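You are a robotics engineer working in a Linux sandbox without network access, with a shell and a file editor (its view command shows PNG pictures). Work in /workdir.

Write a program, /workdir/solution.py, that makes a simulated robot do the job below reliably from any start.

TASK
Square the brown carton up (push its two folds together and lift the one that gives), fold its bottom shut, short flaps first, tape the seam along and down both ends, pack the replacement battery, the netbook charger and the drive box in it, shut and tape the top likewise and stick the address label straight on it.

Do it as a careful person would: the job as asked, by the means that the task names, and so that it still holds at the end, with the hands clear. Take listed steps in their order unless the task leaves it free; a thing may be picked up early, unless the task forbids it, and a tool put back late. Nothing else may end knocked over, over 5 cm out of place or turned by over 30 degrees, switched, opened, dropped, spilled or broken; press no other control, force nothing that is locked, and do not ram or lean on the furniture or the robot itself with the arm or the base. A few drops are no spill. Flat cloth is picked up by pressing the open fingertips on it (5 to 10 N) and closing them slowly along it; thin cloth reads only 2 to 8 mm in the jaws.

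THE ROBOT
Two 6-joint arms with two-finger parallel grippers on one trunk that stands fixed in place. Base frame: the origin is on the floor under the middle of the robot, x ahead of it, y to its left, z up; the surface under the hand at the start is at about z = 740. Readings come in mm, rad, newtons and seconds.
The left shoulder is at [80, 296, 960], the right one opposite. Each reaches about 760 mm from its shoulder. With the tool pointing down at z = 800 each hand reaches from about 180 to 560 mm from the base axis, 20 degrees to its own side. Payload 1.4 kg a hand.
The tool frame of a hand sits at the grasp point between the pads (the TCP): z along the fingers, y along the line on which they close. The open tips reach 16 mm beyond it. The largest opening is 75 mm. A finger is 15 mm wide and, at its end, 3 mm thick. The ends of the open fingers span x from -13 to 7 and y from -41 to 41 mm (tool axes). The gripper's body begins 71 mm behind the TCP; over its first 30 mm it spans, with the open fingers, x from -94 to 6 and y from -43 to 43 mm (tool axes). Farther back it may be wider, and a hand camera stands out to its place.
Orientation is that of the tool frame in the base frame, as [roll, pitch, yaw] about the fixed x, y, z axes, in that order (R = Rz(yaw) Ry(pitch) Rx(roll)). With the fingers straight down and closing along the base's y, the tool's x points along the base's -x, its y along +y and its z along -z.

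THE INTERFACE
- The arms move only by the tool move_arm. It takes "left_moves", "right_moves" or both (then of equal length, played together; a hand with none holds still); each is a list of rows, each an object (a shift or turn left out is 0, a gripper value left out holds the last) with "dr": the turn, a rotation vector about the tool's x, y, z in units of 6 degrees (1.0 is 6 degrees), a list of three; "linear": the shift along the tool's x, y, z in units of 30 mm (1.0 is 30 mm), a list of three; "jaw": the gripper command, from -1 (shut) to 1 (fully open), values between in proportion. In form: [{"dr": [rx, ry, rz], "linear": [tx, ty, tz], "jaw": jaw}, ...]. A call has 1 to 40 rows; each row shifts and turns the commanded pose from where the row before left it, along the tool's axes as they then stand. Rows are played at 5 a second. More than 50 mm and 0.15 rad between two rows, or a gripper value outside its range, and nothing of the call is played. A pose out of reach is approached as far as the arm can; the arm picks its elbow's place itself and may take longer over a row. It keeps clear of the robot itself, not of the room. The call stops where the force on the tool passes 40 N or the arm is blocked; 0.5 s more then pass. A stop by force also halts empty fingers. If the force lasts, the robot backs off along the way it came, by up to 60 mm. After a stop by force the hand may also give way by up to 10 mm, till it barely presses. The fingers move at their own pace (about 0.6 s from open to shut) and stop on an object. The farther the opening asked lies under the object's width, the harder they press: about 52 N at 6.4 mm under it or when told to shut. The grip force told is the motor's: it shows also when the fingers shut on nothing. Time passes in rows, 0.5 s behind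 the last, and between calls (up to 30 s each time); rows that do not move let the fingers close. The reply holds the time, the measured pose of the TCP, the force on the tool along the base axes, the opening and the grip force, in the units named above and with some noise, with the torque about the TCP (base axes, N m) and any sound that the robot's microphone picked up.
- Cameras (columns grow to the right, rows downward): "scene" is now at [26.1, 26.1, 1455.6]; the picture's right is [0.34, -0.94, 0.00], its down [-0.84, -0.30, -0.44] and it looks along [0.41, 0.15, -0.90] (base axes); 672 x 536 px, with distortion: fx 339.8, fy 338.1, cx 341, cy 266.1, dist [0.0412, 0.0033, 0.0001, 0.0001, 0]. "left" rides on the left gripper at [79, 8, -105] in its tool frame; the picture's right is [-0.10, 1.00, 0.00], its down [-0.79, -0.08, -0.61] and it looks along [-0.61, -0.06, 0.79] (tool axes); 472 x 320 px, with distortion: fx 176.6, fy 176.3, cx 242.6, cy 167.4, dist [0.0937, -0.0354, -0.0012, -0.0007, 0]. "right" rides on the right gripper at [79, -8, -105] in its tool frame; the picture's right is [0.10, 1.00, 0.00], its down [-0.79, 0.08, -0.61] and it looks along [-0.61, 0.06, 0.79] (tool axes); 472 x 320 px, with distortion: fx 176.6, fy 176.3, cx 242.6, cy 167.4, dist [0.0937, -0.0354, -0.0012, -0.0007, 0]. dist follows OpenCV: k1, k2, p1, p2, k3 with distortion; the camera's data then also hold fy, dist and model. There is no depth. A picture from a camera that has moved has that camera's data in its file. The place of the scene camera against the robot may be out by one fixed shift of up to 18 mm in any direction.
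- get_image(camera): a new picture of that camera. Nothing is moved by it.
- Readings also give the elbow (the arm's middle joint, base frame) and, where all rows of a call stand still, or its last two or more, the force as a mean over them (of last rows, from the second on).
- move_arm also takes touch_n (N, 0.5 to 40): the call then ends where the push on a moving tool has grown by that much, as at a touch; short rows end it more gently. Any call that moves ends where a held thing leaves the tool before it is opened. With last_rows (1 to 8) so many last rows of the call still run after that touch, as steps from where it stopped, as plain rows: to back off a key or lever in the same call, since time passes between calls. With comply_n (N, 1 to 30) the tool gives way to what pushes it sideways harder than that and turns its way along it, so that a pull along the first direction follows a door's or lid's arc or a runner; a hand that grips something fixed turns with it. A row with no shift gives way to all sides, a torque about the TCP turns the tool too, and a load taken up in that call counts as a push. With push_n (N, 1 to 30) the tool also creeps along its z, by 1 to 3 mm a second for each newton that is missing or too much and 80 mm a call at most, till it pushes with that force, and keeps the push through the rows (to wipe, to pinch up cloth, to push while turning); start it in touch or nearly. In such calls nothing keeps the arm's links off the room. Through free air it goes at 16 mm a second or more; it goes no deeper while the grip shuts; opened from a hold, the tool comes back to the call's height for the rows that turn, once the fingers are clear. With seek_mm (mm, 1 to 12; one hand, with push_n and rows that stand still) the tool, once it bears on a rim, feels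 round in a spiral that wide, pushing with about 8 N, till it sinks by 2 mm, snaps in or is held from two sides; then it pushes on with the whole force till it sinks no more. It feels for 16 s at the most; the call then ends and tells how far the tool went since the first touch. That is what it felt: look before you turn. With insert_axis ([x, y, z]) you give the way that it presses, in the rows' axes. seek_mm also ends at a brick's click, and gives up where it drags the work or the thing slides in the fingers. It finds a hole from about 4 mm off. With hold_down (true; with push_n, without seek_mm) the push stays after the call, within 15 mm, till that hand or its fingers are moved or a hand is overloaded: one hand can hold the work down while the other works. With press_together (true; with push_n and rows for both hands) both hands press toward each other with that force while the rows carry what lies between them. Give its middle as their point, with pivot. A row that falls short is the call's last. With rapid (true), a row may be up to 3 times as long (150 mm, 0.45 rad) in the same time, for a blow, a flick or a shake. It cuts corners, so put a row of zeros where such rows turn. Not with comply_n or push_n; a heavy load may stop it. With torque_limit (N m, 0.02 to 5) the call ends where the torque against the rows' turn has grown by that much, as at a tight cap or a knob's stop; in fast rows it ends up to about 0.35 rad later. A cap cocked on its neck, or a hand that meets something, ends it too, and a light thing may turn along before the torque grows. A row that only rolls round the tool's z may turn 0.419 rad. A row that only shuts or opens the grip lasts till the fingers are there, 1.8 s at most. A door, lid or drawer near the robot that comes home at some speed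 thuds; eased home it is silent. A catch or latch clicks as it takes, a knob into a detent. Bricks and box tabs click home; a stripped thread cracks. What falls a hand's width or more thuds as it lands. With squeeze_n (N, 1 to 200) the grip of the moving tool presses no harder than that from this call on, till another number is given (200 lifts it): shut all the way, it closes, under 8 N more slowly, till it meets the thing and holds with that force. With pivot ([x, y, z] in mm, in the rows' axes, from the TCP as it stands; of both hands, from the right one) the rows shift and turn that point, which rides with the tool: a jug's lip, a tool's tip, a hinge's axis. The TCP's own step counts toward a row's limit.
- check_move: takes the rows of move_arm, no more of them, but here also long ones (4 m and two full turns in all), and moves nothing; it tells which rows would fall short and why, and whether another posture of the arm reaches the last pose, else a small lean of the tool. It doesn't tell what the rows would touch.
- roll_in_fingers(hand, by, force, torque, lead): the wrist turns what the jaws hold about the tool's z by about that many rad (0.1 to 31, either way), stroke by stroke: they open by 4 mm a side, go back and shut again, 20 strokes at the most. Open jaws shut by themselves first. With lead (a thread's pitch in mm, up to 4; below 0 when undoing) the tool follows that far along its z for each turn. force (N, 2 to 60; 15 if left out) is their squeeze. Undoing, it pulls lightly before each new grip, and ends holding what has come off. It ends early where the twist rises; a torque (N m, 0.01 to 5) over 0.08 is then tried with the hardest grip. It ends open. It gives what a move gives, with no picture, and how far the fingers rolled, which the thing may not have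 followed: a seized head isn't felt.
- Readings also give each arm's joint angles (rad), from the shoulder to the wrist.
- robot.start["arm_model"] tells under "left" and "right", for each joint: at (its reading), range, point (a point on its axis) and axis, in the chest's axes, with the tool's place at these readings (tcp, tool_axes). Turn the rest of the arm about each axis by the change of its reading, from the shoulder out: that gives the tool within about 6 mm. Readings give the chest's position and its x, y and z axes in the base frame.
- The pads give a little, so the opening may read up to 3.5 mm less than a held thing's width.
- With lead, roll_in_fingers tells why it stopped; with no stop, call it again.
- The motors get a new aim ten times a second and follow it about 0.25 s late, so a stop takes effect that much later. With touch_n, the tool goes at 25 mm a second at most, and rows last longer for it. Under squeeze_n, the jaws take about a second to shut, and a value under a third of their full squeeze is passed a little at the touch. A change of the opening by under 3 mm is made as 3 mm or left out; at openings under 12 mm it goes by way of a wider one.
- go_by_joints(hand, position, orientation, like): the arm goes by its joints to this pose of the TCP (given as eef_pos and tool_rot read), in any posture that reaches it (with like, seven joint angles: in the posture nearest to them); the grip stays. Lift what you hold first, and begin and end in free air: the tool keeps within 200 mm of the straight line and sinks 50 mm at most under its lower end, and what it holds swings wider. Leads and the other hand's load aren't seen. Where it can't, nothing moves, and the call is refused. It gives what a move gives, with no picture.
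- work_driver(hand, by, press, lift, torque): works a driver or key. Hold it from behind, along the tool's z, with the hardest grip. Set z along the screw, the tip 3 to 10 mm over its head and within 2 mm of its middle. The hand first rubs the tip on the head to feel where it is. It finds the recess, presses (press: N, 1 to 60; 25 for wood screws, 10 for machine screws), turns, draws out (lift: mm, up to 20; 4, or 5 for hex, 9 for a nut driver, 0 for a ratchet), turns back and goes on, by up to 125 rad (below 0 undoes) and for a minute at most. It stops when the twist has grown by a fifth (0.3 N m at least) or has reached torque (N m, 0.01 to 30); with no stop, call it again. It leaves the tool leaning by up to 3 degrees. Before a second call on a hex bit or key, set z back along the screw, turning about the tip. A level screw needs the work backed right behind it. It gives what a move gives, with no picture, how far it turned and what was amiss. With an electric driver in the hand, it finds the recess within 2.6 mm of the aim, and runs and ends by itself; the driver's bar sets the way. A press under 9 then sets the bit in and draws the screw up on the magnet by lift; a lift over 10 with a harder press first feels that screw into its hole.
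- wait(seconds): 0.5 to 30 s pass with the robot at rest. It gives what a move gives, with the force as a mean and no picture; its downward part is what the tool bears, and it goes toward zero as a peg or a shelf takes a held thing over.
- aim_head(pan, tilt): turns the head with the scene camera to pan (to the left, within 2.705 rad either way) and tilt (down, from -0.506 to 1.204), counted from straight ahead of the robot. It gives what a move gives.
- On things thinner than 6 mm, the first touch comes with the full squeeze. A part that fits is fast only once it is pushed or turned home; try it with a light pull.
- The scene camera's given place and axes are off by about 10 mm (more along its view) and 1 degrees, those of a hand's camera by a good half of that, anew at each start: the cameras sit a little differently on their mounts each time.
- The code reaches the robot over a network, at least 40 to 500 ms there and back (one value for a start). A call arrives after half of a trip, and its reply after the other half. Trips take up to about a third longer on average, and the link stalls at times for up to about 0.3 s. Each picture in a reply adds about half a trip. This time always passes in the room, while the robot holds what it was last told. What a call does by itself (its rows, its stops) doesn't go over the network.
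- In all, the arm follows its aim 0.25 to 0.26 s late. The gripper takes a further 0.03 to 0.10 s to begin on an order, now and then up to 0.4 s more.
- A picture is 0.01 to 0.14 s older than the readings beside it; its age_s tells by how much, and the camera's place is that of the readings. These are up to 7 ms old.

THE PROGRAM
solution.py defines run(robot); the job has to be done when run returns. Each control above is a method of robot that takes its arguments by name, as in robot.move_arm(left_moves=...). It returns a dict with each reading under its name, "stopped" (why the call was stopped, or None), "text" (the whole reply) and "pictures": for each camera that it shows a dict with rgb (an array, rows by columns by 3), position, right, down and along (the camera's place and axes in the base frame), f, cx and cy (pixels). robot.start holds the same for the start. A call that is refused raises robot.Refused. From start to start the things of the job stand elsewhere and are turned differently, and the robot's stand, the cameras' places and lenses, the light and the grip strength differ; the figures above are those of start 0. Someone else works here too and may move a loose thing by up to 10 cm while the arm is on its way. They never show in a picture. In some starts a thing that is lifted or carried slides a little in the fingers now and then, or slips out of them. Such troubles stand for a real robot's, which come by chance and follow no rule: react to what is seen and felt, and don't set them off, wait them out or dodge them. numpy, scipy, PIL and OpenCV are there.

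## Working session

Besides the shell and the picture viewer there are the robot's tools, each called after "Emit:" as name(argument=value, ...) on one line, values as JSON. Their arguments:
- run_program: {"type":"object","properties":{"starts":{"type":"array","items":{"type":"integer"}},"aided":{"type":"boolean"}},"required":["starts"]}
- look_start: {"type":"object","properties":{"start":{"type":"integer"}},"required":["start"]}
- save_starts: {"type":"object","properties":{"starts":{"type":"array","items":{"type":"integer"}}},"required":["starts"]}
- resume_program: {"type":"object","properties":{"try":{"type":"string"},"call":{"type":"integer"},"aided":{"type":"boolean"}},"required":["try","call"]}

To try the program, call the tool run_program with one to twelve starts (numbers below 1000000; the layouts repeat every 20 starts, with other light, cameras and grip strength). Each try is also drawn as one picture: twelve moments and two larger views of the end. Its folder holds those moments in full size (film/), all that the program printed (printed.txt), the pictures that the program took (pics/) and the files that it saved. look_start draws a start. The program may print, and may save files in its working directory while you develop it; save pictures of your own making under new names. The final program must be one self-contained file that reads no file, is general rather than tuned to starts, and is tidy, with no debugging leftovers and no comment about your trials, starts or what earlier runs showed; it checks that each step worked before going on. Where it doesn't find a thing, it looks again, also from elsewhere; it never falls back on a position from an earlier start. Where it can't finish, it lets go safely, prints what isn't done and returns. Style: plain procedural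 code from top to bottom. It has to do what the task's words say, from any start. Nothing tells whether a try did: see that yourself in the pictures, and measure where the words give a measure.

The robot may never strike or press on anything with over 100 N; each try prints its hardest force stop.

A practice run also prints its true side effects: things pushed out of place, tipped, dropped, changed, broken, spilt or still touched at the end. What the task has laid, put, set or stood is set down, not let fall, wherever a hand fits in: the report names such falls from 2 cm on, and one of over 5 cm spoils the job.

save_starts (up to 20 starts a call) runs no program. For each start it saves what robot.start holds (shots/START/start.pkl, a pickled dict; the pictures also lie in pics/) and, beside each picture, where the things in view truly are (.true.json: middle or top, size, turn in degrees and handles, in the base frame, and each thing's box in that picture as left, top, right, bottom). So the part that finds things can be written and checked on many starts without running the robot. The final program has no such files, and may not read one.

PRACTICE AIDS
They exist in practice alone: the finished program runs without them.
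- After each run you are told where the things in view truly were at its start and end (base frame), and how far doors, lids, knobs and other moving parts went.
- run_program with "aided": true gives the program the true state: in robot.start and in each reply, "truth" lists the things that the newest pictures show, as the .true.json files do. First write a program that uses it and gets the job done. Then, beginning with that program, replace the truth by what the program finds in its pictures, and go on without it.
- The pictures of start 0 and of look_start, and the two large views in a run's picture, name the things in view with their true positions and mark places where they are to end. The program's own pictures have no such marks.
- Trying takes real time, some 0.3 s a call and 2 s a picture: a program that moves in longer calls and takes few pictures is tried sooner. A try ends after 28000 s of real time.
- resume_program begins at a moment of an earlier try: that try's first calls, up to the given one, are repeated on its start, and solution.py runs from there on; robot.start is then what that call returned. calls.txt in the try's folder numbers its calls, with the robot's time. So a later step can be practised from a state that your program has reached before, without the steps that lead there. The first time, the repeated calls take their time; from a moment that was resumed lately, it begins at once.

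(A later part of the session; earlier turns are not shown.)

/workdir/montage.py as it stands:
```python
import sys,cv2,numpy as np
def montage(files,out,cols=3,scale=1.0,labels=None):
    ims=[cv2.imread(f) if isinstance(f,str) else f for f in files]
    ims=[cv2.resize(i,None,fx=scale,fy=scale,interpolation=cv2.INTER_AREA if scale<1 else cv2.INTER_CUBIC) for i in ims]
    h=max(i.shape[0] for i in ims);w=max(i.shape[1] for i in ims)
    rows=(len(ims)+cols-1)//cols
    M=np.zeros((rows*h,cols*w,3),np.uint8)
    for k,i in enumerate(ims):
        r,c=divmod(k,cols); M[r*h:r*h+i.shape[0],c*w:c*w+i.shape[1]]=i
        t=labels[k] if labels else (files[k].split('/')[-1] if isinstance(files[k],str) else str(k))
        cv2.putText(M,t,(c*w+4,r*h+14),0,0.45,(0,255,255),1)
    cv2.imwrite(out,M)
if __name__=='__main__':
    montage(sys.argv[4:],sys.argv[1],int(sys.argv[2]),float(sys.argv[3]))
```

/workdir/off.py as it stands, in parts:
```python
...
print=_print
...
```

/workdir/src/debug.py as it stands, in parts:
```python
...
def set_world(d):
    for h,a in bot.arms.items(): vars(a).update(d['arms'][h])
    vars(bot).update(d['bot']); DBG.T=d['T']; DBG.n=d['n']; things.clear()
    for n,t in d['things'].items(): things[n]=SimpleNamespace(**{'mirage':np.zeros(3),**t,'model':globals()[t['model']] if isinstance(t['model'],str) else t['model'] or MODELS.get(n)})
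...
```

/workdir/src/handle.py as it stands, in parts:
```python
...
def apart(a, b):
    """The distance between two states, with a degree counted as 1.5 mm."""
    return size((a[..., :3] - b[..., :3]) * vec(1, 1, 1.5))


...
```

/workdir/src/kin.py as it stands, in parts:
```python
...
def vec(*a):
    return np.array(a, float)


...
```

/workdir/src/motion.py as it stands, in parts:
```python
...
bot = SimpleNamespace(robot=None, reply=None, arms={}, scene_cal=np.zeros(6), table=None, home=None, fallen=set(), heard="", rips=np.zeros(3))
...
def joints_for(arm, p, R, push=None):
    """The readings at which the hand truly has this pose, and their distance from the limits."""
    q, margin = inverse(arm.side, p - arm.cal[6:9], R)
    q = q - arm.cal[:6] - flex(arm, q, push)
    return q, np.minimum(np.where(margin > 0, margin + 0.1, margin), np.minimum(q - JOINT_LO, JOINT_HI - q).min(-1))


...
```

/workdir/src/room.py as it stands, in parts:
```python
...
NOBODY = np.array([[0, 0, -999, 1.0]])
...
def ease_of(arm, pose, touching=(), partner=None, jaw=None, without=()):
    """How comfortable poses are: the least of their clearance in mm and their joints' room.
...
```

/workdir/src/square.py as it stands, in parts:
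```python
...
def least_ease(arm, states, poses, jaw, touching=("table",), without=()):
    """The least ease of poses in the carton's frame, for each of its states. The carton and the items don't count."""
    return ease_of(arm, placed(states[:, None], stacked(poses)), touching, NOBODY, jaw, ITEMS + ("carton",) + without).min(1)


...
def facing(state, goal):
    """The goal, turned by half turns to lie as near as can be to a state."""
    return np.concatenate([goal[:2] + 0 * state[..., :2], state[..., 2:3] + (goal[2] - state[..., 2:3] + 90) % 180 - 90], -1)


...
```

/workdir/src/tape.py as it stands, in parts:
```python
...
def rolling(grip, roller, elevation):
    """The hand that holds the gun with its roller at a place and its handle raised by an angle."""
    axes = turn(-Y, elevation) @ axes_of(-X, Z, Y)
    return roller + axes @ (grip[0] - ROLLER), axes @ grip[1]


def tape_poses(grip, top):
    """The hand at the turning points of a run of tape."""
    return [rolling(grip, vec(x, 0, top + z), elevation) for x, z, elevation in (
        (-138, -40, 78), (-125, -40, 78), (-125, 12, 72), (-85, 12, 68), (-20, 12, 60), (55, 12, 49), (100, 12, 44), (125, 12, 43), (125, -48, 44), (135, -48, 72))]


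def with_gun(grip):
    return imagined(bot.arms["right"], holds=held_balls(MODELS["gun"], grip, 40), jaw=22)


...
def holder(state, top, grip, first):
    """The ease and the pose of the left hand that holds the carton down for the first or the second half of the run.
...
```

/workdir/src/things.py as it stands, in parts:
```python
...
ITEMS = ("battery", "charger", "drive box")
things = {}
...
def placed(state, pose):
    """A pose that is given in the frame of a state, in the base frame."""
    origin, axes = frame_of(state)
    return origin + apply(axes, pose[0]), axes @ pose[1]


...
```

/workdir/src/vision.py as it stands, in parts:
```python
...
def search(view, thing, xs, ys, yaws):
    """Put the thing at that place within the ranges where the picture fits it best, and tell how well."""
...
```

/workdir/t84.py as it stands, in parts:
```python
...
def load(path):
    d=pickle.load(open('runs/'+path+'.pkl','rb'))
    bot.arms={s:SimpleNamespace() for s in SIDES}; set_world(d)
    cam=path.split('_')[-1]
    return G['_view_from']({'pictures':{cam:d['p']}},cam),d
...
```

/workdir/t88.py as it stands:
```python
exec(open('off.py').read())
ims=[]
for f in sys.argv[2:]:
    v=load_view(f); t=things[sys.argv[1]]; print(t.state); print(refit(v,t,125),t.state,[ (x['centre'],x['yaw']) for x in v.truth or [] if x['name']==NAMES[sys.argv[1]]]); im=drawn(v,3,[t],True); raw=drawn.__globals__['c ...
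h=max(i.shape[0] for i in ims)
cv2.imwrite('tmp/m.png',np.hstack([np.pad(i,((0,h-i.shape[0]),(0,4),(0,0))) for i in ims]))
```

View /workdir/tmp/m.png

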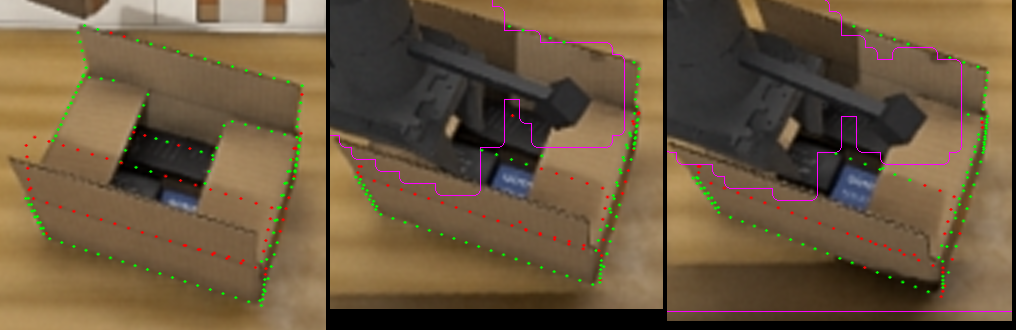

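```bash
cd /workdir && export OMP_NUM_THREADS=1 OPENBLAS_NUM_THREADS=1 && cat > t89.py <<'EOF'
exec(open('off.py').read())
d=pickle.load(open('runs/104_start131/ck_7.pkl','rb')); set_world(d)
c=things['carton']; st=facing(bot.work,c.state)[:3]; print(bot.work,st,apart(st,bot.work)); top=164; grip=bot.grip
print(least_ease(with_gun(grip), st[None], tape_poses(grip, top), 22, (), ("gun",)), [holder(st,top,grip,f)[0] for f in (1,0)])
for p in tape_poses(grip,top)+[rolling(grip, vec(-150, 0, top + 25), 75),rolling(grip, vec(-150, 0, top -56), 78)]:
    P=placed(st,p); print(P[0],joints_for(R,*P)[1],ease_of(with_gun(grip),P,(),NOBODY,22,ITEMS+('carton','gun')))
EOF
python t89.py; sed -n '/^def least_ease/,/^def /p' src/*.py; sed -n '/===== 3/,/===== 6/p' runs/104_start131/log.txt | cut -c1-170 | grep -v "^     \|^#.* sh\|^#.* lg\|^    [lr] p"
```

```text
[455. 140. 175.] [455.3 146.8 176.7] 7.232086511013227
[15.] [np.float64(16.360487790183342), np.float64(14.49567871190078)]
[ 587.4  139.1 1045.8] 0.17428287889046656 14.978510102720104
[ 574.4  139.8 1045.8] 0.27746994858499874 23.846785493448564
[ 555.5  140.9 1096.2] 0.29356135115957444 25.229739674402268
[ 503.1  144.  1094.1] 0.7261955654666985 62.41191150353714
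[ 413.8  149.2 1087.2] 0.9177832709354842 78.8776618984725
[ 307.5  155.4 1072.3] 0.963688496394314 82.82292541305367
[ 249.3  158.8 1063.6] 0.831229095660829 71.43887848476251
[ 221.8  160.5 1061.7] 0.7952812208879254 61.929262061804934
[ 224.3  160.3 1003.6] 0.6745115656813248 57.96999891945169
[ 295.9  156.1 1036.2] 0.944269260596609 81.15396503418687
[ 589.9  138.9 1110.3] -0.16333051507633514 -64.0372237693578
[ 599.4  138.4 1029.8] 0.1293938092275164 11.120578745786425
def least_ease(arm, states, poses, jaw, touching=("table",), without=()):
    """The least ease of poses in the carton's frame, for each of its states. The carton and the items don't count."""
    return ease_of(arm, placed(states[:, None], stacked(poses)), touching, NOBODY, jaw, ITEMS + ("carton",) + without).min(1)


def room_for(states, balls):
===== 3 stand it bottom up t 549.0
landing 8.967744411193687 right 1 [ 430. -140.  -90.]
  [264] STOP stopped in row 7 (right hand): the held thing left the tool; the commanded pose is now the measured one
   jaw 32 31.5 flap in tool [ 4.  5. -5.] err [ 5. -2.  6.] bbf:-11 ftf:3 lw:85
   jaw 0 2.4 flap in tool [ 1.  9. -3.] err [ 1. -2.  1.] bbf:-8 ftf:3 lw:84
2.4
#277 hang c [ 362. -132.  908.] -91.0 n [ 36   0 -93] bbf:-7 ftf:3 lw:84
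#279 touch c [ 364. -131.  874.] -90.0 n [ 36   0 -93] bbf:-6 ftf:3 lw:83
   jaw 42 41.6 flap in tool [-2. 20.  0.] err [-0. -1.  4.] bbf:-4 ftf:3 lw:83
#282 down c [ 410. -130.  856.] -90.0 n [   0    0 -100] bbf:-4 ftf:3 lw:83
#288 done c [ 414. -130.  856.] -90.0 n [   0    0 -100] bbf:-4 ftf:3 lw:83
== checkpoint 4 call 288
===== 4 fold the bottom's short flaps t 613.4
   fit carton scene 0.63 0.62 0.63 [ 421.5 -125.3  -90.   161.    -1.2   -1.7    3.6   -8.3    6.5]
break 0 right [np.float64(-68.0), np.float64(16.0)] -1.0 24.0 0.0
#301 pinched c [ 423. -125.  856.] -85.0 n [   0    0 -100] bbf:-4 lw:85
#303 bent c [ 422. -127.  856.] -85.0 n [   0    0 -100] bbf:-4 lbf:51 lw:84
#307 broken c [ 424. -132.  856.] -85.0 n [   0    0 -100] bbf:-4 lbf:24 lw:84
break 1 right [np.float64(-102.0), np.float64(16.0)] -1.0 16.0 -12.0
#320 pinched c [ 418. -129.  856.] -82.0 n [   0    0 -100] bbf:-4 lbf:24 lw:87
#322 bent c [ 418. -130.  856.] -83.0 n [   0    0 -100] bbf:-4 lbf:24 lw:86 rbf:51
#326 broken c [ 420. -124.  856.] -82.0 n [   0    0 -100] bbf:-4 lbf:24 lw:86 rbf:24
   fit carton scene 0.53 0.52 0.54 0.54 [ 428.2 -121.   -82.2  161.    23.2   21.1    0.2   -7.3    5.4]
tools 17 [ 5.  0. -9.] [-9.  0. -5.] [-5. -0. -9.] [ 9.  0. -5.]
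   fit carton scene 0.58 0.58 0.58 [ 423.3 -121.3  -81.4  161.    23.3   23.6    4.   -11.9    6.4]
state [ 428.2 -121.   -82.2  161.    23.2   21.1    0.2   -7.3    5.4]
#338 swept c [ 420. -122.  856.] -81.0 n [   0    0 -100] bbf:-4 lbf:24 lw:86 rbf:24
#361 off c [ 418. -119.  856.] -81.0 n [   0    0 -100] bbf:-4 lw:88
#362 done c [ 418. -119.  856.] -81.0 n [   0    0 -100] bbf:-4 lw:88
== checkpoint 5 call 362
===== 5 fold the bottom's long flaps t 751.3
   fit carton scene 0.62 0.62 0.61 [ 423.7 -115.9  -81.7  161.    89.6   84.8    2.7  -12.3    4. ]
drag [ 423.7 -115.9  -81.7] [455. 140.  -5.] left -1.0 -1.0 -30.0 0.0 210 20
move battery -177 left [580. 184.  96.] [ 327. -344.   96.] 45.0 () -20.886368312220434
relay 11.744633072459399 [527.  184.   51.3]
   at l p [582.2 182.2 760.4] err [1.6 1.3 0.4] [ 0.2 -0.1 -0.1] felt [ 0.2 -0.3 -0.3] F [1. 0. 3.] w 65.1
take battery left 45.8
   in hand battery ('left',) [1.] [ 0.1  0.2  1.7  0.  -0.8 -0.1]
#388  battery true [524.0, 180.0, 749.0] -129.0 0 mine [524.9 182.3  51.1]
move battery -19 right [525. 182.  51.] [ 502. -320.   36.] 45.0 () -22.442857472927855
   at r p [525.1 179.8 760.9] err [ 0.8 -0.9  0.2] [ 0.   0.1 -0.2] felt [ 0.2  0.2 -0.2] F [-11. -11.   3.] w 64.8
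take battery right 45.8
   in hand battery ('right',) [0.7] [-1.4 -0.1  2.8  0.1 -0.8 -0. ]
#411  battery true [490.0, -321.0, 749.0] -146.0 0 mine [ 499.7 -322.5   34.2]
move drive box -11 right [328. 135. 119.] [ 327. -320.  104.] 15.0 () -27.824215032011743
   fit drive box right 0.38 0.36 0.36 [325.3 138.4 119.3]
   at r p [330.9 134.3 763.2] err [2.1 1.5 1.8] [ 0.2 -0.3 -0.1] felt [-0.2  0.3 -0.4] F [-4. -6.  4.] w 74.9
take drive box right 54.9
   in hand drive box ('right',) [1.] [-7.2  0.1  1.4  0.1 -0.8 -0.1]
   fit drive box right 0.50 0.50 0.50 [ 324.5 -321.1  103.9]
#445  drive box true [319.0, -320.0, 751.0] 103.0 0 mine [ 324.5 -321.1  103.9]
   fit carton scene 0.56 0.56 0.56 [ 423.8 -115.5  -82.6  161.    89.4   84.8    0.4  -12.3    4.4]
#461 dragged c [466. 137. 871.] -5.0 n [   5   -4 -100] bbf:-4 lw:87
   fit carton scene 0.62 0.63 0.63 0.63 [480.9 138.3  -3.  161.   88.1  85.2  -0.1  -5.8   2.6]
drag [480.9 138.3  -3. ] [455. 140.  -5.] left 1.0 -1.0 -20.0 0.0 51 4
   fit carton scene 0.61 0.63 0.61 [481.1 138.7  -2.4 161.   87.9  85.4  -0.2  -6.7   3.6]
#480 dragged c [452. 142. 857.] -4.0 n [   0    0 -100] lw:89
   fit carton scene 0.60 0.60 0.60 0.60 [459.7 146.4  -3.7 161.   87.9  84.8  -0.6  -4.    0.2]
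tools 26 [ 4. -6. -7.] [-9. -1. -4.] [ 0.  7. -7.] [-10.   0.   0.]
   fit carton scene 0.62 0.62 0.62 [459.4 145.8  -4.3 161.   87.5  84.5  -1.1  -4.7  -0.8]
#504 off c [452. 146. 856.] -3.0 n [   0    0 -100] bbf:-3 fbf:15 lw:87
#529 off c [452. 146. 856.] -3.0 n [   0    0 -100] bbf:52 fbf:15 lw:87
#550 off c [449. 144. 856.] -3.0 n [   0    0 -100] bbf:51 fbf:52 lw:87
#552 done c [449. 144. 856.] -3.0 n [   0    0 -100] bbf:51 fbf:52 lw:87
== checkpoint 6 call 552
===== 6 lay the tape gun ready t 1148.0
```

```bash
cd /workdir && (sed -n '/===== 3/,/===== 4/p' runs/104_start132/log.txt;  sed -n '/===== 8/,$p' runs/104_start132/log.txt) | cut -c1-200; sed -n '/^def fork_poses/,$p' src/square.py
```

```text
===== 3 stand it bottom up t 479.1
   fit leaflet scene 0.58 [703.4 238.2 -93.3]
landing 14.489914467173968 left -1 [430. 120. -90.]
   fit carton scene 0.51 0.35 0.35 [323.5  30.2 -91.5 161.   -3.5   1.5 -11.7   9.   -2.1]
  [232] left hand out of reach, approached as far as the arm can: row 4 (row 4: the arm would meet the robot's body; short by 5.0 mm and 0.017 rad)
   jaw 32 32.2 flap in tool [-1. 10. 40.] err [ 2. -1.  7.] bbf:12 fbf:3 lw:89
   jaw 0 0.0 flap in tool [  -3. -110.   34.] err [-2.  2. -2.] bbf:5 lw:90
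#238 shut c [364.  32. 814.] -91.0 n [100  -2   0] bbf:5 lw:90
0.0
   jaw 60 59.4 flap in tool [ 8. -3. 34.] err [ 5. -6. 13.] bbf:19 fbf:5 lw:90
Trouble: the jaws missed or lost the carton's flap
   fit leaflet scene 0.58 [704.  238.3 -93. ]
   fit carton scene 0.43 0.70 [361.9  38.9 -90.9 161.    2.8  -1.3 -10.9  10.3  -0.8]
landing 13.323563316963051 left -1 [430. 120. -90.]
  [256] STOP stopped in row 6 (left hand): the held thing left the tool; the commanded pose is now the measured one
  [257] STOP stopped in row 2 (left hand): the held thing left the tool; the commanded pose is now the measured one
   jaw 32 31.1 flap in tool [-7.  6. 13.] err [3. 2. 7.] bbf:-5 lw:87
   jaw 0 3.8 flap in tool [-12.  -1.  19.] err [-0.  4.  9.] bbf:-9 ftf:6 lw:76 rtf:3
#262 shut c [418.  42. 866.] -99.0 n [ 79 -14 -60] bbf:-9 ftf:6 lw:76 rtf:3
3.8
#270 hang c [377. 112. 889.] -92.0 n [ 37 -12 -92] bbf:-8 ftf:6 lw:77
#272 touch c [383. 110. 872.] -91.0 n [ 31   0 -95] ftf:6 lw:86
    l p [420.5 117.1 991.3] err [ 8.5 -2.9 10.2] [-0.7 -3.  -0.7] felt [-0.6  0.2 -2.8] F [ 4. -4.  4.] w 3.2
   jaw 42 42.4 flap in tool [-17.  -3.   1.] err [1. 1. 1.] bbf:-4 ftf:6 lw:86
#275 down c [426. 109. 856.] -91.0 n [   0    0 -100] bbf:-4 lw:86
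    l p [504.  121.3 939.9] err [0.7 1.3 0.8] [ 0.5  0.1 -0.5] felt [ 0.1 -0.3 -0.2] F [-9.  5. -3.] w 42.4
#281 done c [426. 109. 856.] -91.0 n [   0    0 -100] bbf:-4 lw:86
== checkpoint 4 call 281
===== 4 fold the bottom's short flaps t 600.1
===== 8 tip the carton over t 1164.4
   fit leaflet scene 0.47 [712.1 238.8 -90.6]
   fit leaflet scene 0.49 0.47 0.47 [712.4 238.9 -90.6]
   fit carton scene 0.48 0.48 0.48 [426.2 114.1 168.8]
tipping [426.2 154.1 158.8] score 9 way 0 tools 21
   fit carton scene 0.60 0.55 0.59 [423.2 115.9 168.5]
#573 slid c [420. 146. 856.] -21.0 n [   0    0 -100] lw:87
   fit carton scene 0.47 0.47 0.47 0.47 [421.  153.4 159.5]
tipping [421.  153.4 159.5] score 15 way 0 tools 21
   fit carton scene 0.48 0.49 0.49 [420.4 154.2 159.7]
== checkpoint t call 586
[(array([-0.4,  0.6, -0.7]), array([0.1, 0.8, 0.6])), (array([-0. , -0.7, -0.7]), array([ 1., -0.,  0.]))]
#592 tip18 c [405. 107. 874.] -21.0 n [ 12  31 -94] lw:87
    l p [428.6 188.6 932.7] err [0.7 0.8 0.3] [-0.  -0.1  0.2] felt [-0.2 -0.2 -0.2] F [6. 4. 0.] w 0.0
    r p [386.5  64.7 772.9] err [-0.4  2.5  0.6] [0.1 0.2 0.1] felt [ 0.1 -0.9  0.7] F [ 3.  2. -4.] w 0.0
#594 tip34 c [404.  88. 856.] -26.0 n [   0    0 -100] lw:87
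    l p [407.5 135.2 954. ] err [-1.  -0.7  1.2] [-0.2 -0.1 -0. ] felt [-0.1  0.2 -0.2] F [ 8.  1. -0.] w 0.0
    r p [359.7  -8.8 839.7] err [0.6 3.3 3.1] [ 0.5 -0.3  0.7] felt [ 0.4 -0.2 -0.2] F [ 5.  4. -3.] w 0.0
#596 tip43 c [404.  88. 856.] -26.0 n [   0    0 -100] lw:87
    l p [396.8 106.6 958.8] err [-1.  -0.9  2. ] [-0.2  0.   0.1] felt [-0.   0.  -0.2] F [7. 1. 0.] w 0.0
    r p [356.1 -20.4 837.2] err [1.5 3.7 2.9] [ 0.6 -0.5  0.3] felt [-0.3 -1.4  0.5] F [ 5.  3. -2.] w 0.0
#598 low c [404.  88. 856.] -26.0 n [   0    0 -100] lw:87
    r p [346.  -46.5 764.5] err [1.4 4.3 4.3] [ 0.7 -0.7  0.5] felt [-0.1 -1.   0.1] F [0. 1. 2.] w 0.0
#600 out c [404.  88. 856.] -26.0 n [   0    0 -100] lw:87
    r p [ 324.9 -104.   758.3] err [1.4 3.1 1. ] [ 0.6 -0.3  0.5] felt [-0.3 -2.5  1.4] F [ 3.  2. -4.] w 0.0
   fit carton scene 0.24 0.25 0.49 [390.6  75.  153.2  94.   -1.9   8.1   1.9  11.5  -4. ]
   fit carton scene 0.18 0.23 0.45 [404.6  94.5 154. ]
#606 done c [404.  88. 856.] -26.0 n [   0    0 -100] lw:87
== checkpoint 9 call 606
===== 9 stand it upright t 1289.0
   fit leaflet scene 0.47 [712.1 238.8 -90.7]
   fit leaflet scene 0.46 0.46 0.47 [711.4 238.8 -90.7]
   fit carton scene 0.56 0.56 0.55 [390.5  75.1 153.3  94.   -3.6   9.9   3.4  11.8  -3.2]
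landing -49.38235952063344 left 1 [390. 100. 255.]
#620 slid c [395.  84. 856.] -27.0 n [   0    0 -100] lw:87
   fit carton scene 0.31 0.54 0.57 0.57 [381.1  72.2 152.2  94.   -5.7  10.5   3.7  11.7  -2.3]
#636 slid c [392.  84. 856.] -27.0 n [   0    0 -100] lw:87
   fit carton scene 0.46 0.58 0.56 0.59 [377.9  72.9 152.4  94.   -8.8  11.3   4.4  11.8  -1.6]
#652 slid c [391.  85. 856.] -27.0 n [   0    0 -100] lw:87
   fit carton scene 0.35 0.57 0.57 0.59 [376.9  72.7 152.2  94.  -11.6  11.3   5.9  11.9  -1.3]
landing -45.62699307658484 left 1 [390. 100. 255.]
#667 slid c [382.  80. 856.] -28.0 n [   0    0 -100] lw:87
   fit carton scene 0.30 0.56 0.55 0.56 [367.3  67.8 150.9  94.  -13.1  11.1   6.7  11.8  -1.5]
#682 slid c [379.  80. 856.] -29.0 n [   0    0 -100] lw:87
   fit carton scene 0.33 0.55 0.56 0.53 [364.2  68.5 151.   94.  -14.9  10.    5.1  12.6  -2.8]
#700 slid c [378.  84. 856.] -29.0 n [   0    0 -100] lw:87
   fit carton scene 0.31 0.54 0.50 0.52 [363.5  70.8 150.9  94.  -15.3   9.6   6.8  11.9  -1.9]
landing -42.97268231789025 left 1 [390. 100. 255.]
   fit carton scene 0.62 0.61 0.61 [361.8  70.6 150.4  94.  -15.3  10.2   4.7  12.1  -1.5]
#718 slid c [371.  83. 856.] -28.0 n [   0    0 -100] lw:87
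   fit carton scene 0.49 0.56 0.53 0.55 [357.1  70.7 151.5  94.  -16.6   9.7   6.4  12.1  -2.3]
   fit carton scene 0.62 0.60 0.60 [356.3  70.9 150.9  94.  -16.6   9.1   6.8  12.2  -1.9]
#733 slid c [367.  86. 856.] -28.0 n [   0    0 -100] lw:87
   fit carton scene 0.49 0.57 0.57 0.58 [352.2  73.9 151.4  94.  -18.6   9.4   7.6  12.   -2.6]
   fit carton scene 0.64 0.62 0.62 [351.7  73.5 150.6  94.  -18.6   9.3   8.1  12.   -1.6]
#750 slid c [366.  86. 856.] -28.0 n [   0    0 -100] lw:87
   fit carton scene 0.46 0.59 0.55 0.57 [351.2  74.5 151.4  94.  -20.2   9.5   8.5  12.   -2.9]
landing 17.390781971727893 left 1 [390. 100. 255.]
   fit carton scene 0.59 0.59 0.59 [351.1  74.5 151.3  94.  -21.7   9.9   7.6  10.9  -1.7]
   jaw 32 32.9 flap in tool [ -2.  70. 113.] err [-7. -9. 13.] lw:87
   jaw 0 0.0 flap in tool [  1. 117. 109.] err [  1.  -3. -12.] lw:87
#769 shut c [326.  12. 856.] -27.0 n [   0    0 -100] lw:87
0.0
   jaw 60 60.1 flap in tool [  6.  -6. 128.] err [ 10.   2. -11.] lw:87
Trouble: the jaws missed or lost the carton's flap
   fit leaflet scene 0.44 [710.4 238.9 -90.9]
   fit leaflet scene 0.44 0.45 0.45 [708.  238.9 -91.6]
   fit carton scene 0.27 0.18 0.54 [310.3  -4.7 153.9  94.  -18.3  11.7   6.5  15.1  -2.2]
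landing 23.497300673371196 left 1 [390. 100. 255.]
   fit carton scene 0.61 0.61 0.61 [310.5  -4.8 153.6  94.  -17.6  11.2   5.2  13.5  -1.8]
   jaw 32 32.6 flap in tool [ -3.  75. 110.] err [-2. -9. 15.] lw:87
   jaw 0 0.0 flap in tool [-29.  95. 120.] err [  2.   2. -18.] lw:87
#788 shut c [295. -84. 856.] -36.0 n [   0    0 -100] lw:87
0.0
   jaw 60 60.5 flap in tool [ -51. -149.  102.] err [ -3.   0. -14.] lw:87
Trouble: the jaws missed or lost the carton's flap
   fit leaflet scene 0.60 [703.3 238.2 -93.3]
   fit carton scene 0.08 0.25 0.36 [ 305.6 -101.4  173.4   94.   -15.5    5.4    8.8    4.2   -0.6]
   fit carton scene 0.08 0.27 0.42 0.37 [ 309.1 -101.7  174.1   94.   -15.     2.7    6.5    5.     0.4]
   fit carton scene 0.13 0.20 0.38 0.38 [ 305.7 -101.6  173.7   94.   -15.6    4.9    8.1    5.4   -0.6]
   fit carton left 0.25 0.30 0.39 0.36 [ 305.9 -100.5  173.3   94.   -19.8    8.7   12.1   18.8   -4.2]
   fit carton left 0.31 0.22 0.14 0.21 [311.4  -2.5 154.3  94.  -18.3  11.1  11.5  14.9  -0.1]
   fit carton right 0.34 0.39 0.31 0.32 [323.1  19.1 145.4  94.  -23.8  10.2  -3.2  15.2  -0.6]
   fit carton right 0.20 0.18 0.36 0.32 [279.5 -62.  160.7  94.  -19.3   5.    6.5  20.4  -1.5]
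seek carton [(np.float64(0.38473637147502004), array([310.3,  -4.7, 153.9,  94. , -18.3,  11.7,   6.5,  15.1,  -2.2])), (np.float64(0.3930440700369083), array([310.3,  -4.7, 153.9,  94. , -18.3,  11.7
Trouble: the carton is not to be seen
Not done 9 stand it upright
def fork_poses(camera_side, rim):
    """The hand before the lying carton's upper flap, with its jaws round it, closing as the carton tilts, and high up."""
    R = pinching(camera_side, Z, 50)[1]

    def at_edge(jaw):
        """The flap's edge rests on the lower pad, and the carton tilts about its far end as the jaws bend the flap."""
        bend = 50 - np.degrees(np.arctan(max(jaw - 3, 0) / 41))
        hinge = Y * (rim - HALF[2]) + turn(X, -0.9 * max(bend - 15, 0)) @ vec(0, -rim, 144.5)
        return hinge + turn(X, -max(bend, 0)) @ vec(0, -FLAP, -1.5) + turn(X, -50) @ vec(0, 25, jaw / 2), R

    around = raised(at_edge(51), 3)
    return [backed((around[0] - turn(X, -50) @ Z * 13, R), 50), around] + [at_edge(jaw) for jaw in np.linspace(32, 0, 10)] + [
        pinching(camera_side, vec(0, 40, np.hypot(rim, 146) + 52), 56)]


def landing_poses(camera_side, rim):
    """The hand that sets the hanging carton on an edge, lets it come upright about this edge and leaves, in its frame then."""
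    arc = [pinching(camera_side, vec(0, -73, 0) + turn(X, 90 - angle) @ vec(0, 144.5, rim), 77) for angle in np.linspace(65, 90, 9)]
    arc = [(p + vec(0, 1.2, 0.5) * k, R) for k, (p, R) in enumerate(arc)]
    return [raised(arc[0], 56)] + arc + [(arc[-1][0] + Z * 42, turn(X, 12) @ arc[-1][1])]


def least_ease(arm, states, poses, jaw, touching=("table",), without=()):
    """The least ease of poses in the carton's frame, for each of its states. The carton and the items don't count."""
    return ease_of(arm, placed(states[:, None], stacked(poses)), touching, NOBODY, jaw, ITEMS + ("carton",) + without).min(1)


def room_for(states, balls):
    """How clear balls in the carton's frame are of what can't be moved, and how many items they meet, for each state."""
    clear, in_way = [], []
    for batch in np.array_split(states, 1 + len(states) * len(balls) // 100000):
        there = placed_balls(batch, balls)
        clear.append(gaps(there, skip=ITEMS + ("carton", "table")).min(1))
        in_way.append(sum((thing_gap(there, things[name]).min(1) < 19 for name in ITEMS if name in things), np.zeros(len(batch))))
    return np.concatenate(clear), np.concatenate(in_way)


def squaring_space():
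    sides = [part((-135, 0, 30), (25, 25, 30), CARD), part((272, 0, 30), (22, 25, 30), CARD), part((0, 160, 130), (113, 45, 15), CARD)]
    return balls_of(MODELS["carton"][:2] + sides + sum((lying([161, 0, 0, 0, 0, skew]) for skew in (60, 30, 0, -45)), []), 40)


def squaring_ease(states):
    """How well the flat carton can be squared up and taken by its flap in each of some states, and how many items are in the way."""
    left, right = bot.arms.values()
    clear, in_way = room_for(states, squaring_space())
    return np.min([clear + 3, least_ease(left, states, [at_left_fold(-8, 2)], 0),
                   least_ease(right, states, [at_right_fold(angle, 6, 8) for angle in (0, 45, 90, 138)], FOLD_JAW),
                   6 + np.maximum(least_ease(right, states, fork_poses(1, 161)[1::3], 58), least_ease(left, states, fork_poses(-1, 161)[1::3], 58))],
                  axis=0), in_way


def squaring_place():
    """A place near the flat carton's where it can be squared up. It is not drawn far over the table's edge."""
    now = things["carton"].state
    states = now + np.vstack([np.zeros(3), grid_of(range(-120, 121, 15), range(-100, 101, 20), range(-24, 25, 12))])
    ease, in_way = squaring_ease(states)
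    ease = np.minimum(ease, 55 + on_table(placed_balls(states, balls_of(MODELS["carton"][:2], 300))).min(1) * (states[:, 0] < now[0]))
    score = np.minimum(ease, 18) - 2 * in_way - apart(states, now) / 25 - 3 * (apart(states, now) > 0)
    return states[score.argmax()]


def shove(goal):
    """Slide and turn the flat carton with the shut fingers of both hands pressed on it. The hands themselves don't turn."""
    carton, rankings = things["carton"], []
    for arm, xs in zip(bot.arms.values(), ((-70, -30, 10), (130, 170, 210))):
        p, R = on_spots(grid_of(xs, (-28, 28), (9,)), tools((0, 15, 30), 45, 45))
        poses = placed(np.array([carton.state, goal]), (p[:, None], R[:, None]))[0], np.stack([frame_of(carton.state)[1] @ R] * 2, 1)
        ease = np.min([ease_of(arm, raised(poses, z), ("carton", "table"), NOBODY, 0) for z in (0, 50)], axis=(0, 2))
        score = ease.clip(None, 22) - tilt_of(R) / 6 - np.abs(p[:, 0] - xs[1]) / 40
        best = np.argsort(-score)[:40]
        rankings.append(([(p[k], R[k]) for k in best], score[best], body(arm, joints_for(arm, *picked(poses, best))[0], 0)))
    score, poses = best_pair(*rankings)
    print('shove',carton.state,goal,round(score),[(p.round(),tilt_of(R).round()) for p,R in poses])
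    if score < -4:
        raise Trouble("the flat carton is out of reach")
    for arm, pose in zip(bot.arms.values(), poses):
        arm.jaw = 0
        reach(arm, raised(placed(carton.state, pose), 50))
    if locate("carton", "right") < 25:
        rub([(arm, [(placed(state, pose)[0], arm.goal[1]) for state in states_between(carton.state, goal)])
             for arm, pose in zip(bot.arms.values(), poses)], 5)
        carton.state[:] = goal; cshow('shoved',DBG.aid)
        locate("carton", "right")


def make_ready_to_square():
    """Bring the flat carton to where it can be squared up, and clear the items from there."""
    carton = things["carton"]
    for _ in range(3):
        place = squaring_place()
        clear(placed_balls(place, squaring_space()))
        if apart(place, carton.state) < 1:
            return
        shove(place)
        if apart(place, carton.state) < 12:
            return


def closed_in(state):
    """By how much the hands are nearer each other than they would be on the folds."""
    left, right = bot.arms.values()
    return (right.goal[0] - pose_of(right)[0] - left.goal[0] + pose_of(left)[0]) @ frame_of(state)[1][:, 0]


def raise_fold(state, last, level):
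    """From an angle of the end walls, take the right fold up and press it far over, so that they spring back square.

    Tells whether the fold came along; it does not where the carton rises as a whole."""
    left, right = bot.arms.values()
    axes = frame_of(state)[1]
    along = axes[:, 0]

    def arc(first, end, step=2.5):
        return [placed(state, at_right_fold(angle, 0, level)) for angle in np.arange(first, end + step / 2, step)]

    for angle, push, down in ((15, 14, 0), (25, 8, 0), (35, 7, 0), (45, 6, 0), (70, 5, 0), (90, 5, 0.6), (100, 6, 2)):
        if angle < last + 2.5:
            continue
        way, path = axes @ unit(unit(-220 * X - 140 * turn(-Y, angle)[:, 0]) - Z * down), arc(last + 2.5, angle)
        follow((left, [left.goal] * len(path), -along * push * (way @ along)), (right, path, way * push), learn=False)
        last = angle
        cshow('th%d'%angle,DBG.aid); brief(right); brief(left)
        if angle <= 45 and not -14 < closed_in(state) < 25:
            return False
    let_off(left, -along * 25 + Z * 40)
    go(left, left.goal[0] - along * 90 + Z * 70 - X * 40)
    press(right, arc(102.5, 137.5), -Z * 5)
    cshow('over',DBG.aid); brief(right)
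    call("wait", seconds=3)
    press(right, arc(135, 92.5, -2.5), -Z)
    let_off(right, along * 15 + Z * 50)
    return True


def push_folds(state, force):
    """Push the folds together and lift the right one. Tells whether it gave, so that the carton is squared."""
    left, right = bot.arms.values()
    along = frame_of(state)[1][:, 0]

    def both(left_pose, right_pose, force=0.0, hold=0, down=0):
        ends = placed(state, left_pose), placed(state, right_pose)
        follow(*[(arm, line(arm.goal, end, 4) + [end] * hold, along * force * way - Z * down)
                 for arm, end, way in zip((left, right), ends, (1, -1))], learn=False, rest=2)

    def height(arm):
        p, R = pose_of(arm)
        return (p + R @ arm.point)[2] - TABLE

    follow((left, line(left.goal, placed(state, at_left_fold(-7, 15)), 10)), (right, line(right.goal, placed(state, at_right_fold(0, 7, 15)), 10)))
    settle(left, right)
    both(at_left_fold(-8, -7), tip_pose(vec(259, 0, -8), turn(Y, 24) @ CAMERA_NEAR, OUTER_TIP), 0, 2, 3); print('   touch',height(left),height(right))
    low, high = height(left) + 0.6, height(right) + 8.5
    both(at_left_fold(-7, low + 4), at_right_fold(0, 7, high + 3))
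    both(at_left_fold(-6, low), at_right_fold(0, 6, high))
    settle(left, right, within=1.0); print('   at',height(left),height(right))
    for push, lift in ((6, 0), (force - 1, 0), (force, 10), (force, 20)):
        both(at_left_fold(0, low), at_right_fold(0, 0, high + lift), push, 2)
        cshow('lift %.0f h %.1f %.1f'%(closed_in(state),height(left),height(right)),DBG.aid)
        if closed_in(state) > 25:
            break
    else:
        if raise_fold(state, 10, high - 6.5):
            return True
    follow(*[(arm, [pose_of(arm)] * 3, np.zeros(3)) for arm in (left, right)], learn=False)
    go(right, *placed(state, at_right_fold(0, 5, high)), step=6, learn=False)
    leave((right, along * 12 + Z * 45), (left, -along * 12 + Z * 45))
    return False


def open_carton(force):
    """Square the carton up from how it lies. Tells whether that is done."""
    left, right = bot.arms.values()
    carton = things["carton"]
    flat = carton.model is not lying
    angle = 0 if flat else min(90 - carton.state[8], 85)
    left.jaw, right.jaw, right.point = 0, FOLD_JAW, OUTER_TIP
    for _ in range(3):
        reach(left, placed(carton.state, at_left_fold(-8 if flat else -30, 45)))
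        reach(right, placed(carton.state, at_right_fold(angle, 8 if flat else 14, 45)))
        if locate("carton", "right") < 20 if flat else still_there("carton"):
            break
    state = carton.state[:3].copy()
    if not flat:
        follow((left, line(left.goal, placed(state, at_left_fold(-4, 4)), 5)),
               (right, line(right.goal, placed(state, at_right_fold(angle, 4, 0)), 5)), learn=False)
    squared = push_folds(state, force) if flat else raise_fold(state, angle, 0)
    if not squared and not flat:
        leave((right, Z * 45), (left, Z * 45))
    right.point = TIP
    tell_apart(state, [(None, ())] + [(lying, (161, 0, 0, 0, 0, skew)) for skew in (3, 20, 40, 60)])
    return squared and things["carton"].model is lying and things["carton"].state[8] < 12


def swept(a, b, half):
    """Balls all over a box round the standing carton, on its way from one state to another."""
    return placed_balls(way_round(a, b, 16), balls_of([part(Z * half[2], half, CARD)])).reshape(-1, 4)


def facing(state, goal):
    """The goal, turned by half turns to lie as near as can be to a state."""
    return np.concatenate([goal[:2] + 0 * state[..., :2], state[..., 2:3] + (goal[2] - state[..., 2:3] + 90) % 180 - 90], -1)


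def landing(state, rim, wish):
    """How and where the lying carton is best stood up, near a wished state: ease, arm, side of its camera, state."""
    ends = np.vstack([grid_of(range(290, 451, 20), range(-140, 221, 20), 15 * (round(state[2] / 15) + np.arange(-8, 9))), facing(state, wish)])
    footprint = balls_of([part(Z * 30, (113, 73, 30), CARD)], 60)
    room, in_way = room_for(ends, footprint)[0], room_for(ends, balls_of([part(Z * 15, (116, 86, 1), CARD)], 35))[1]
    room = np.minimum(room, on_table(placed_balls(ends, footprint)).min(1) - 5)
    room = np.minimum(room, room_for((ends + state) / 2, balls_of([part(Z * 60, (113, 100, 35), CARD)], 60))[0])
    room = np.minimum(room, box_gap(placed_balls(ends, np.array([(-113, -135, 150, 0), (113, -135, 150, 0)])), CHEST).min(1))
    if rim > 120:
        room = np.minimum(room, folding_ease(ends, rim) - 3)
    cost = apart(ends, facing(ends, wish)) / (80 if rim > 120 else 12) + np.abs(ends[:, 2] - state[2]) / 60 + 3 * in_way
    options = []
    for arm in bot.arms.values():
        for camera_side in (1, -1):
            poses = landing_poses(camera_side, rim)
            ease = np.minimum(room, least_ease(arm, state[None], fork_poses(camera_side, rim), 58) + 8)
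            ease = np.minimum(ease, least_ease(arm, ends, poses[::3], 42))
            ease = np.minimum(ease, least_ease(arm, (ends + state) / 2, poses[:1], 3))
            score = np.minimum(ease, 12) - cost
            options.append((score.max(), ease[score.argmax()], arm, camera_side, ends[score.argmax()]))
    return max(options, key=lambda option: option[0])[1:]


def forking_place():
    """A place near the lying carton's where its upper flap is in easy reach."""
    now = things["carton"].state
    states = now[:3] + grid_of(range(-120, 121, 20), range(-120, 121, 20), range(-45, 46, 15))
    ease = np.max([least_ease(arm, states, fork_poses(camera_side, now[3])[::3], 58) for arm in bot.arms.values() for camera_side in (1, -1)], axis=0)
    ease = np.minimum(ease, room_for(states, balls_of(lying(now[3:]), 60))[0])
    return states[np.argmax(np.minimum(ease, 12) - apart(states, now) / 25)]


def with_jaws(arm, path, first, last):
    """Follow a path while the jaws go from one width to another, and go on if the flap rattles between them."""
    widths, done = np.linspace(first, last, len(path)), 0
    arm.jaw = last
    for _ in range(6):
        if not follow((arm, path[done:]), ramp=widths[done], learn=False, rest=2, squeeze_n=200):
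            break
        done = max(done, np.argmin([size(p - arm.goal[0]) for p, _ in path]))
    if DBG.aid: flapshow(arm)


def stand_up(wish):
    """Take the lying carton by its upper flap and stand it with this flap on top. Tells whether it worked."""
    carton = things["carton"]
    rim = carton.state[3]
    for _ in range(4):
        ease, arm, camera_side, end = landing(carton.state[:3], rim, wish)
        print('landing',ease,arm.side,camera_side,end)
        if ease < 2:
            slide("carton", forking_place(), [vec(x, 0, 146) for x in (-40, 0, 40)], 75, 3)
            continue
        clear(swept(end, end, (116, 86, 30)))
        park(other(arm))
        arm.jaw = 60
        reach(arm, placed(carton.state, fork_poses(camera_side, rim)[0]))
        if still_there("carton"):
            break
    else:
        raise Trouble("the lying carton's flap is out of reach")
    state = carton.state[:3] + np.r_[frame_of(carton.state)[1][:2, 0] * 143 * np.sin(np.radians(carton.state[8])), 0]
    before, around, *closing, high = [placed(state, pose) for pose in fork_poses(camera_side, rim)]
    above, *arc, away = [placed(end, pose) for pose in landing_poses(camera_side, rim)]
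    before = raised(before, -np.clip(carton.state[7], 0, 20))
    go(arm, *before, step=8)
    settle(arm, within=4)
    follow((arm, line(before, backed(before, -22), 8) + line(backed(before, -22), around, 6)))
    settle(arm)
    with_jaws(arm, line(around, closing[0], 3), 60, 32)
    with_jaws(arm, closing, 32, 0)
    cshow('shut',DBG.aid); print(arm.width)
    if not 1 < arm.width < 8:
        with_jaws(arm, closing[::-1] + [around], 0, 60)
        go(arm, *backed(around, 50), step=8)
        return False
    for pose, step in ((high, 6), (above, 10), (raised(arc[0], 34), 8)):
        if go(arm, *pose, step=step) and arm.width > 1:
            go(arm, *pose, step=step)
        if arm.width < 1:
            end = np.r_[arm.goal[0][:2], state[2] if pose is high else end[2]]
            let_off(arm, Z * 40)
            break
    else:
        settle(arm)
        cshow('hang',DBG.aid)
        go(arm, *arc[0], step=6, learn=False)
        cshow('touch',DBG.aid); brief(arm)
        with_jaws(arm, arc, 8, 42)
        cshow('down',DBG.aid); brief(arm)
        go(arm, *away, step=10)
    new_thing("carton", *end, rim, 0, 0, 0, 0, 0, model=standing)
    return has_changed(carton)
```

```bash
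cd /workdir && export OMP_NUM_THREADS=1 OPENBLAS_NUM_THREADS=1 && ls runs/104_start132 | grep -E "^v(5[6-9]|60|61).*pkl" | tr '\n' ' '; head -12 runs/104_start132/log.txt | cut -c1-200; python t88.py carton runs/104_start132/v563_scene.pkl runs/104_start132/v605_scene.pkl runs/104_start132/v608_scene.pkl; sed -n '/^def taped/,/^def /p' src/things.py; grep -h "fit carton" runs/104_start1{23,24,26,28,29,30,34,35,36}/log.txt | awk 'NF<=12' | grep -E "\[ *[-0-9.]+ +[-0-9.]+ +[-0-9.]+ *\]" | head -30
```

```text
v560_scene.pkl v565_scene.pkl v576_scene.pkl v586_scene.pkl v605_scene.pkl v608_scene.pkl v612_scene.pkl    lea[2. 6. 1.] fee[1. 5. 1.] gun[1. 3. 0.] car[-0.  5.  1.] dri[1. 8. 1.] bat[-5. 10. -0.] cha[-4.  8.  0.]
(np.float64(205.0), np.float64(480.0)) {'leaflet': array([704., 238., -93.]), 'feeder': array([ 550., -123., -106.]), 'gun': array([ 364., -340.,   -2.]), 'carton': array([ 286.,   42., -102.]), 'driv
== checkpoint survey call 63
===== 0 plan the work t 153.2
   fit leaflet scene 0.61 [703.2 238.2 -93.4]
work 1 [425. 120. 170.] [ 8.  23.3  7.7] 54.567313067422496 12.206275940133224
ready [ 363.8 -339.9   -1.6] [ 333.8 -369.9   38.4] 21.970304176913782
tipping [385. 120. 340.] score 9 way 0 tools 25
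#66 done c [271. -31. 746.] -103.0 n [ 98 -22   0] 
== checkpoint 1 call 66
===== 1 make room t 170.1
   fit leaflet scene 0.61 [703.2 238.2 -93.4]
def taped(rim):
    return standing([rim, 90, 90, 90, 90, 0])


def new_thing(name, *state, model=None):
   fit carton scene 0.23 0.29 0.06 [414.7 -15.  -89.4]
   fit carton scene 0.61 0.62 0.62 0.62 [426.7  74.5 167.6]
   fit carton scene 0.61 0.61 0.61 [426.5  74.5 167.7]
   fit carton scene 0.50 0.50 0.50 [426.7  74.2 168. ]
   fit carton scene 0.55 0.56 0.56 0.56 [385.2 113.7 173.5]
   fit carton scene 0.59 0.59 0.59 [384.2 113.4 173.6]
   fit carton scene 0.58 0.57 0.57 0.57 [380.4 116.1 174.3]
   fit carton scene 0.57 0.57 0.57 [380.2 115.6 174.2]
   fit carton scene 0.59 0.57 0.57 0.56 [377.6 116.7 174.4]
   fit carton scene 0.58 0.58 0.58 [376.7 116.1 174.2]
   fit carton scene 0.60 0.62 0.62 0.61 [384.2 111.9 175.1]
   fit carton scene 0.62 0.62 0.62 [383.6 111.1 175.6]
   fit carton scene 0.56 0.59 0.59 0.59 [377.7 115.5 176. ]
   fit carton scene 0.64 0.64 0.64 [376.4 114.7 175.9]
   fit carton scene 0.59 0.60 0.59 0.60 [382.7 111.3 176.6]
   fit carton scene 0.62 0.63 0.62 [382.5 111.3 176.3]
   fit carton scene 0.65 [425.3  85.5 164.2]
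   fit carton scene 0.69 [425.5  85.6 164.3]
   fit carton scene 0.69 [425.3  85.6 164.3]
   fit carton scene 0.65 [423.1  84.5 164.8]
   fit carton scene 0.69 [424.4  85.6 164.1]
   fit carton right 0.55 0.64 [264.5 -80.  -64.5]
   fit carton right 0.30 0.53 0.61 [325.1 -70.8 -96.6]
   fit carton scene 0.24 0.17 0.22 [334.4 -67.  -97.6]
   fit carton scene 0.57 0.56 0.56 0.56 [410.  -24.  167.2]
   fit carton scene 0.54 0.54 0.54 [410.1 -23.9 167.4]
   fit carton scene 0.60 0.60 0.61 [409.3 -23.4 167.6]
   fit carton scene 0.58 0.58 0.61 0.61 [371.4  75.6 173.2]
   fit carton scene 0.60 0.61 0.61 [371.5  75.6 173.8]
   fit carton scene 0.61 0.61 0.61 0.61 [415.9 -23.6 164.9]Traceback (most recent call last):
  File "/workdir/t88.py", line 4, in <module>
    v=load_view(f); t=things[sys.argv[1]]; print(t.state); print(refit(v,t,125),t.state,[ (x['centre'],x['yaw']) for x in v.truth or [] if x['name']==NAMES[sys.argv[1]]]); im=drawn(v,3,[t],True); raw=drawn.__globals__['cv2'].resize(v.rgb[:,:,::-1],None,fx=3,fy=3,interpolation=cv2.INTER_CUBIC); ims.append(im)
  File "<string>", line 8, in load_view
FileNotFoundError: [Errno 2] No such file or directory: 'runs/104_start132/v563_scene.pkl'
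```

```bash
cd /workdir && export OMP_NUM_THREADS=1 OPENBLAS_NUM_THREADS=1 && python t88.py carton runs/104_start132/v560_scene.pkl runs/104_start132/v605_scene.pkl runs/104_start132/v608_scene.pkl
```

```text
[426.2 114.9 168.2]
   fit carton scene 0.48 0.48 0.48 [426.2 114.1 168.8]
0.48170447719360515 [426.2 114.1 168.8] [([404.0, 38.0, 856.0], -12.0)]
[355.  -23.1 159.5  94.    0.    0.    0.    0.    0. ]
   fit carton scene 0.24 0.25 0.49 [390.6  75.  153.2  94.   -1.9   8.1   1.9  11.5  -4. ]
0.4914931266262492 [390.6  75.  153.2  94.   -1.9   8.1   1.9  11.5  -4. ] [([369.0, 24.0, 856.0], -26.0)]
[390.6  75.  153.2  94.   -1.9   8.1   1.9  11.5  -4. ]
   fit carton scene 0.56 0.56 0.55 [390.5  75.1 153.3  94.   -3.6   9.9   3.4  11.8  -3.2]
0.5612624377010831 [390.5  75.1 153.3  94.   -3.6   9.9   3.4  11.8  -3.2] [([369.0, 24.0, 856.0], -26.0)]
```

View /workdir/tmp/m.png

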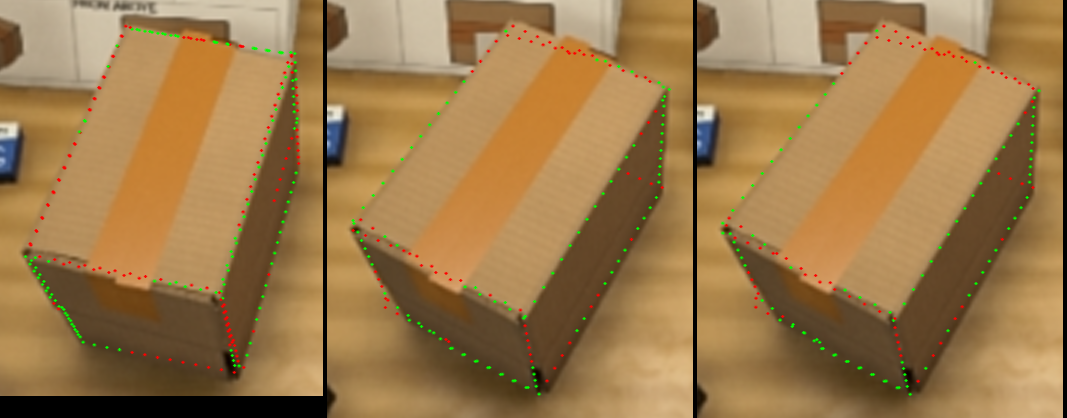

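```bash
cd /workdir && cat > t90.py <<'EOF'
import re,glob,numpy as np
for f in sorted(glob.glob('runs/10[34]_start*/log.txt')):
    t=open(f).read(); m=re.search(r'===== 8.*?===== 9',t,re.S)
    if not m: continue
    t=m.group(0); rows=re.findall(r'#\d+ (\w+) c \[([^\]]*)\] (\S+) n \[([^\]]*)\]',t); out=[]
    k=[i for i,r in enumerate(rows) if r[0]=='tip18']
    if not k: continue
    rows=rows[k[0]:k[0]+5]; d=None
    for tag,c,yaw,n in rows:
        c=np.array(c.split(),float); n=np.array(n.split(),float)/100; n/=np.linalg.norm(n)
        if d is None: d=-n[:2]/np.linalg.norm(n[:2]); c0=c
        a=np.degrees(np.arccos(-n[2])); r=np.radians(a)
        foot=c[:2]@d+71.5*np.cos(r)-116*np.sin(r)
        if tag=='tip18': f0=foot
        out.append('%s %3.0f/%4.0f'%(tag,a,foot-f0))
    print(f[5:17],*out,re.findall(r'\[\(array\((.*?)\)',t)[-1])
EOF
python t90.py
```

```text
103_start100 tip18  17/   0 tip34  29/  17 tip43  40/  17 low  90/ -60 out  90/ -60 [-0.4,  0.6, -0.7]
103_start101 tip18  20/   0 tip34  44/   1 tip43  49/  -2 low  83/ -25 out  90/ -28 [ 0. ,  0.7, -0.7]
103_start102 tip18  19/   0 tip34  44/   1 tip43  49/   0 low  81/ -14 out  90/ -16 [ 0. ,  0.5, -0.9]
103_start105 tip18  18/   0 tip34  34/   2 tip43  49/  -2 low  80/ -12 out  90/ -17 [ 0. ,  0.7, -0.7]
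103_start107 tip18  17/   0 tip34  39/   1 tip43  48/   1 low  83/ -21 out  90/ -26 [ 0. ,  0.7, -0.7]
103_start109 tip18  18/   0 tip34  44/  -1 tip43  47/  -1 low  79/ -16 out  90/ -22 [ 0. ,  0.7, -0.7]
103_start113 tip18  20/   0 tip34  45/  -0 tip43  49/  -0 low  82/ -17 out  90/ -20 [ 0. ,  0.7, -0.7]
103_start115 tip18  17/   0 tip34  28/  16 tip43  38/  17 low  90/ -59 out  90/ -59 [ 0. ,  0.7, -0.7]
103_start117 tip18  20/   0 tip34  44/   1 tip43  48/   1 low  81/ -14 out  90/ -18 [ 0. ,  0.7, -0.7]
103_start119 tip18  18/   0 tip34  34/   2 tip43  54/ -16 low  84/ -22 out  90/ -25 [-0.4,  0.6, -0.7]
104_start123 tip18  18/   0 tip34  44/  -1 tip43  48/  -0 low  80/ -14 out  90/ -19 [ 0. ,  0.7, -0.7]
104_start124 tip18  19/   0 tip34  36/   2 tip43  48/   1 low  83/ -23 out  90/ -26 [ 0. ,  0.7, -0.7]
104_start126 tip18  18/   0 tip34  39/   1 tip43  48/   0 low  81/ -18 out  90/ -22 [ 0. ,  0.7, -0.7]
104_start127 tip18  17/   0 tip34  34/   1 tip43  48/   1 low  80/ -15 out  90/ -19 [ 0. ,  0.7, -0.7]
104_start128 tip18  18/   0 tip34  31/  14 tip43  42/  13 low  90/ -59 out  90/ -59 [ 0. ,  0.7, -0.7]
104_start129 tip18  19/   0 tip34  44/  -0 tip43  49/  -0 low  81/ -20 out  90/ -23 [ 0. ,  0.7, -0.7]
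104_start130 tip18  18/   0 tip34  45/  -2 tip43  49/  -2 low  80/ -15 out  90/ -17 [ 0. ,  0.7, -0.7]
104_start132 tip18  19/   0 tip34   0/  61 tip43   0/  61 low   0/  61 out   0/  61 [-0.4,  0.6, -0.7]
104_start134 tip18  19/   0 tip34  33/   5 tip43  45/   6 low  90/ -66 out  90/ -66 [-0.4,  0.6, -0.7]
104_start135 tip18  18/   0 tip34  33/   4 tip43  45/   4 low  90/ -62 out  90/ -62 [ 0. ,  0.7, -0.7]
104_start136 tip18  16/   0 tip34  33/   0 tip43  49/  -0 low  83/ -21 out  90/ -23 [ 0. ,  0.7, -0.7]
```

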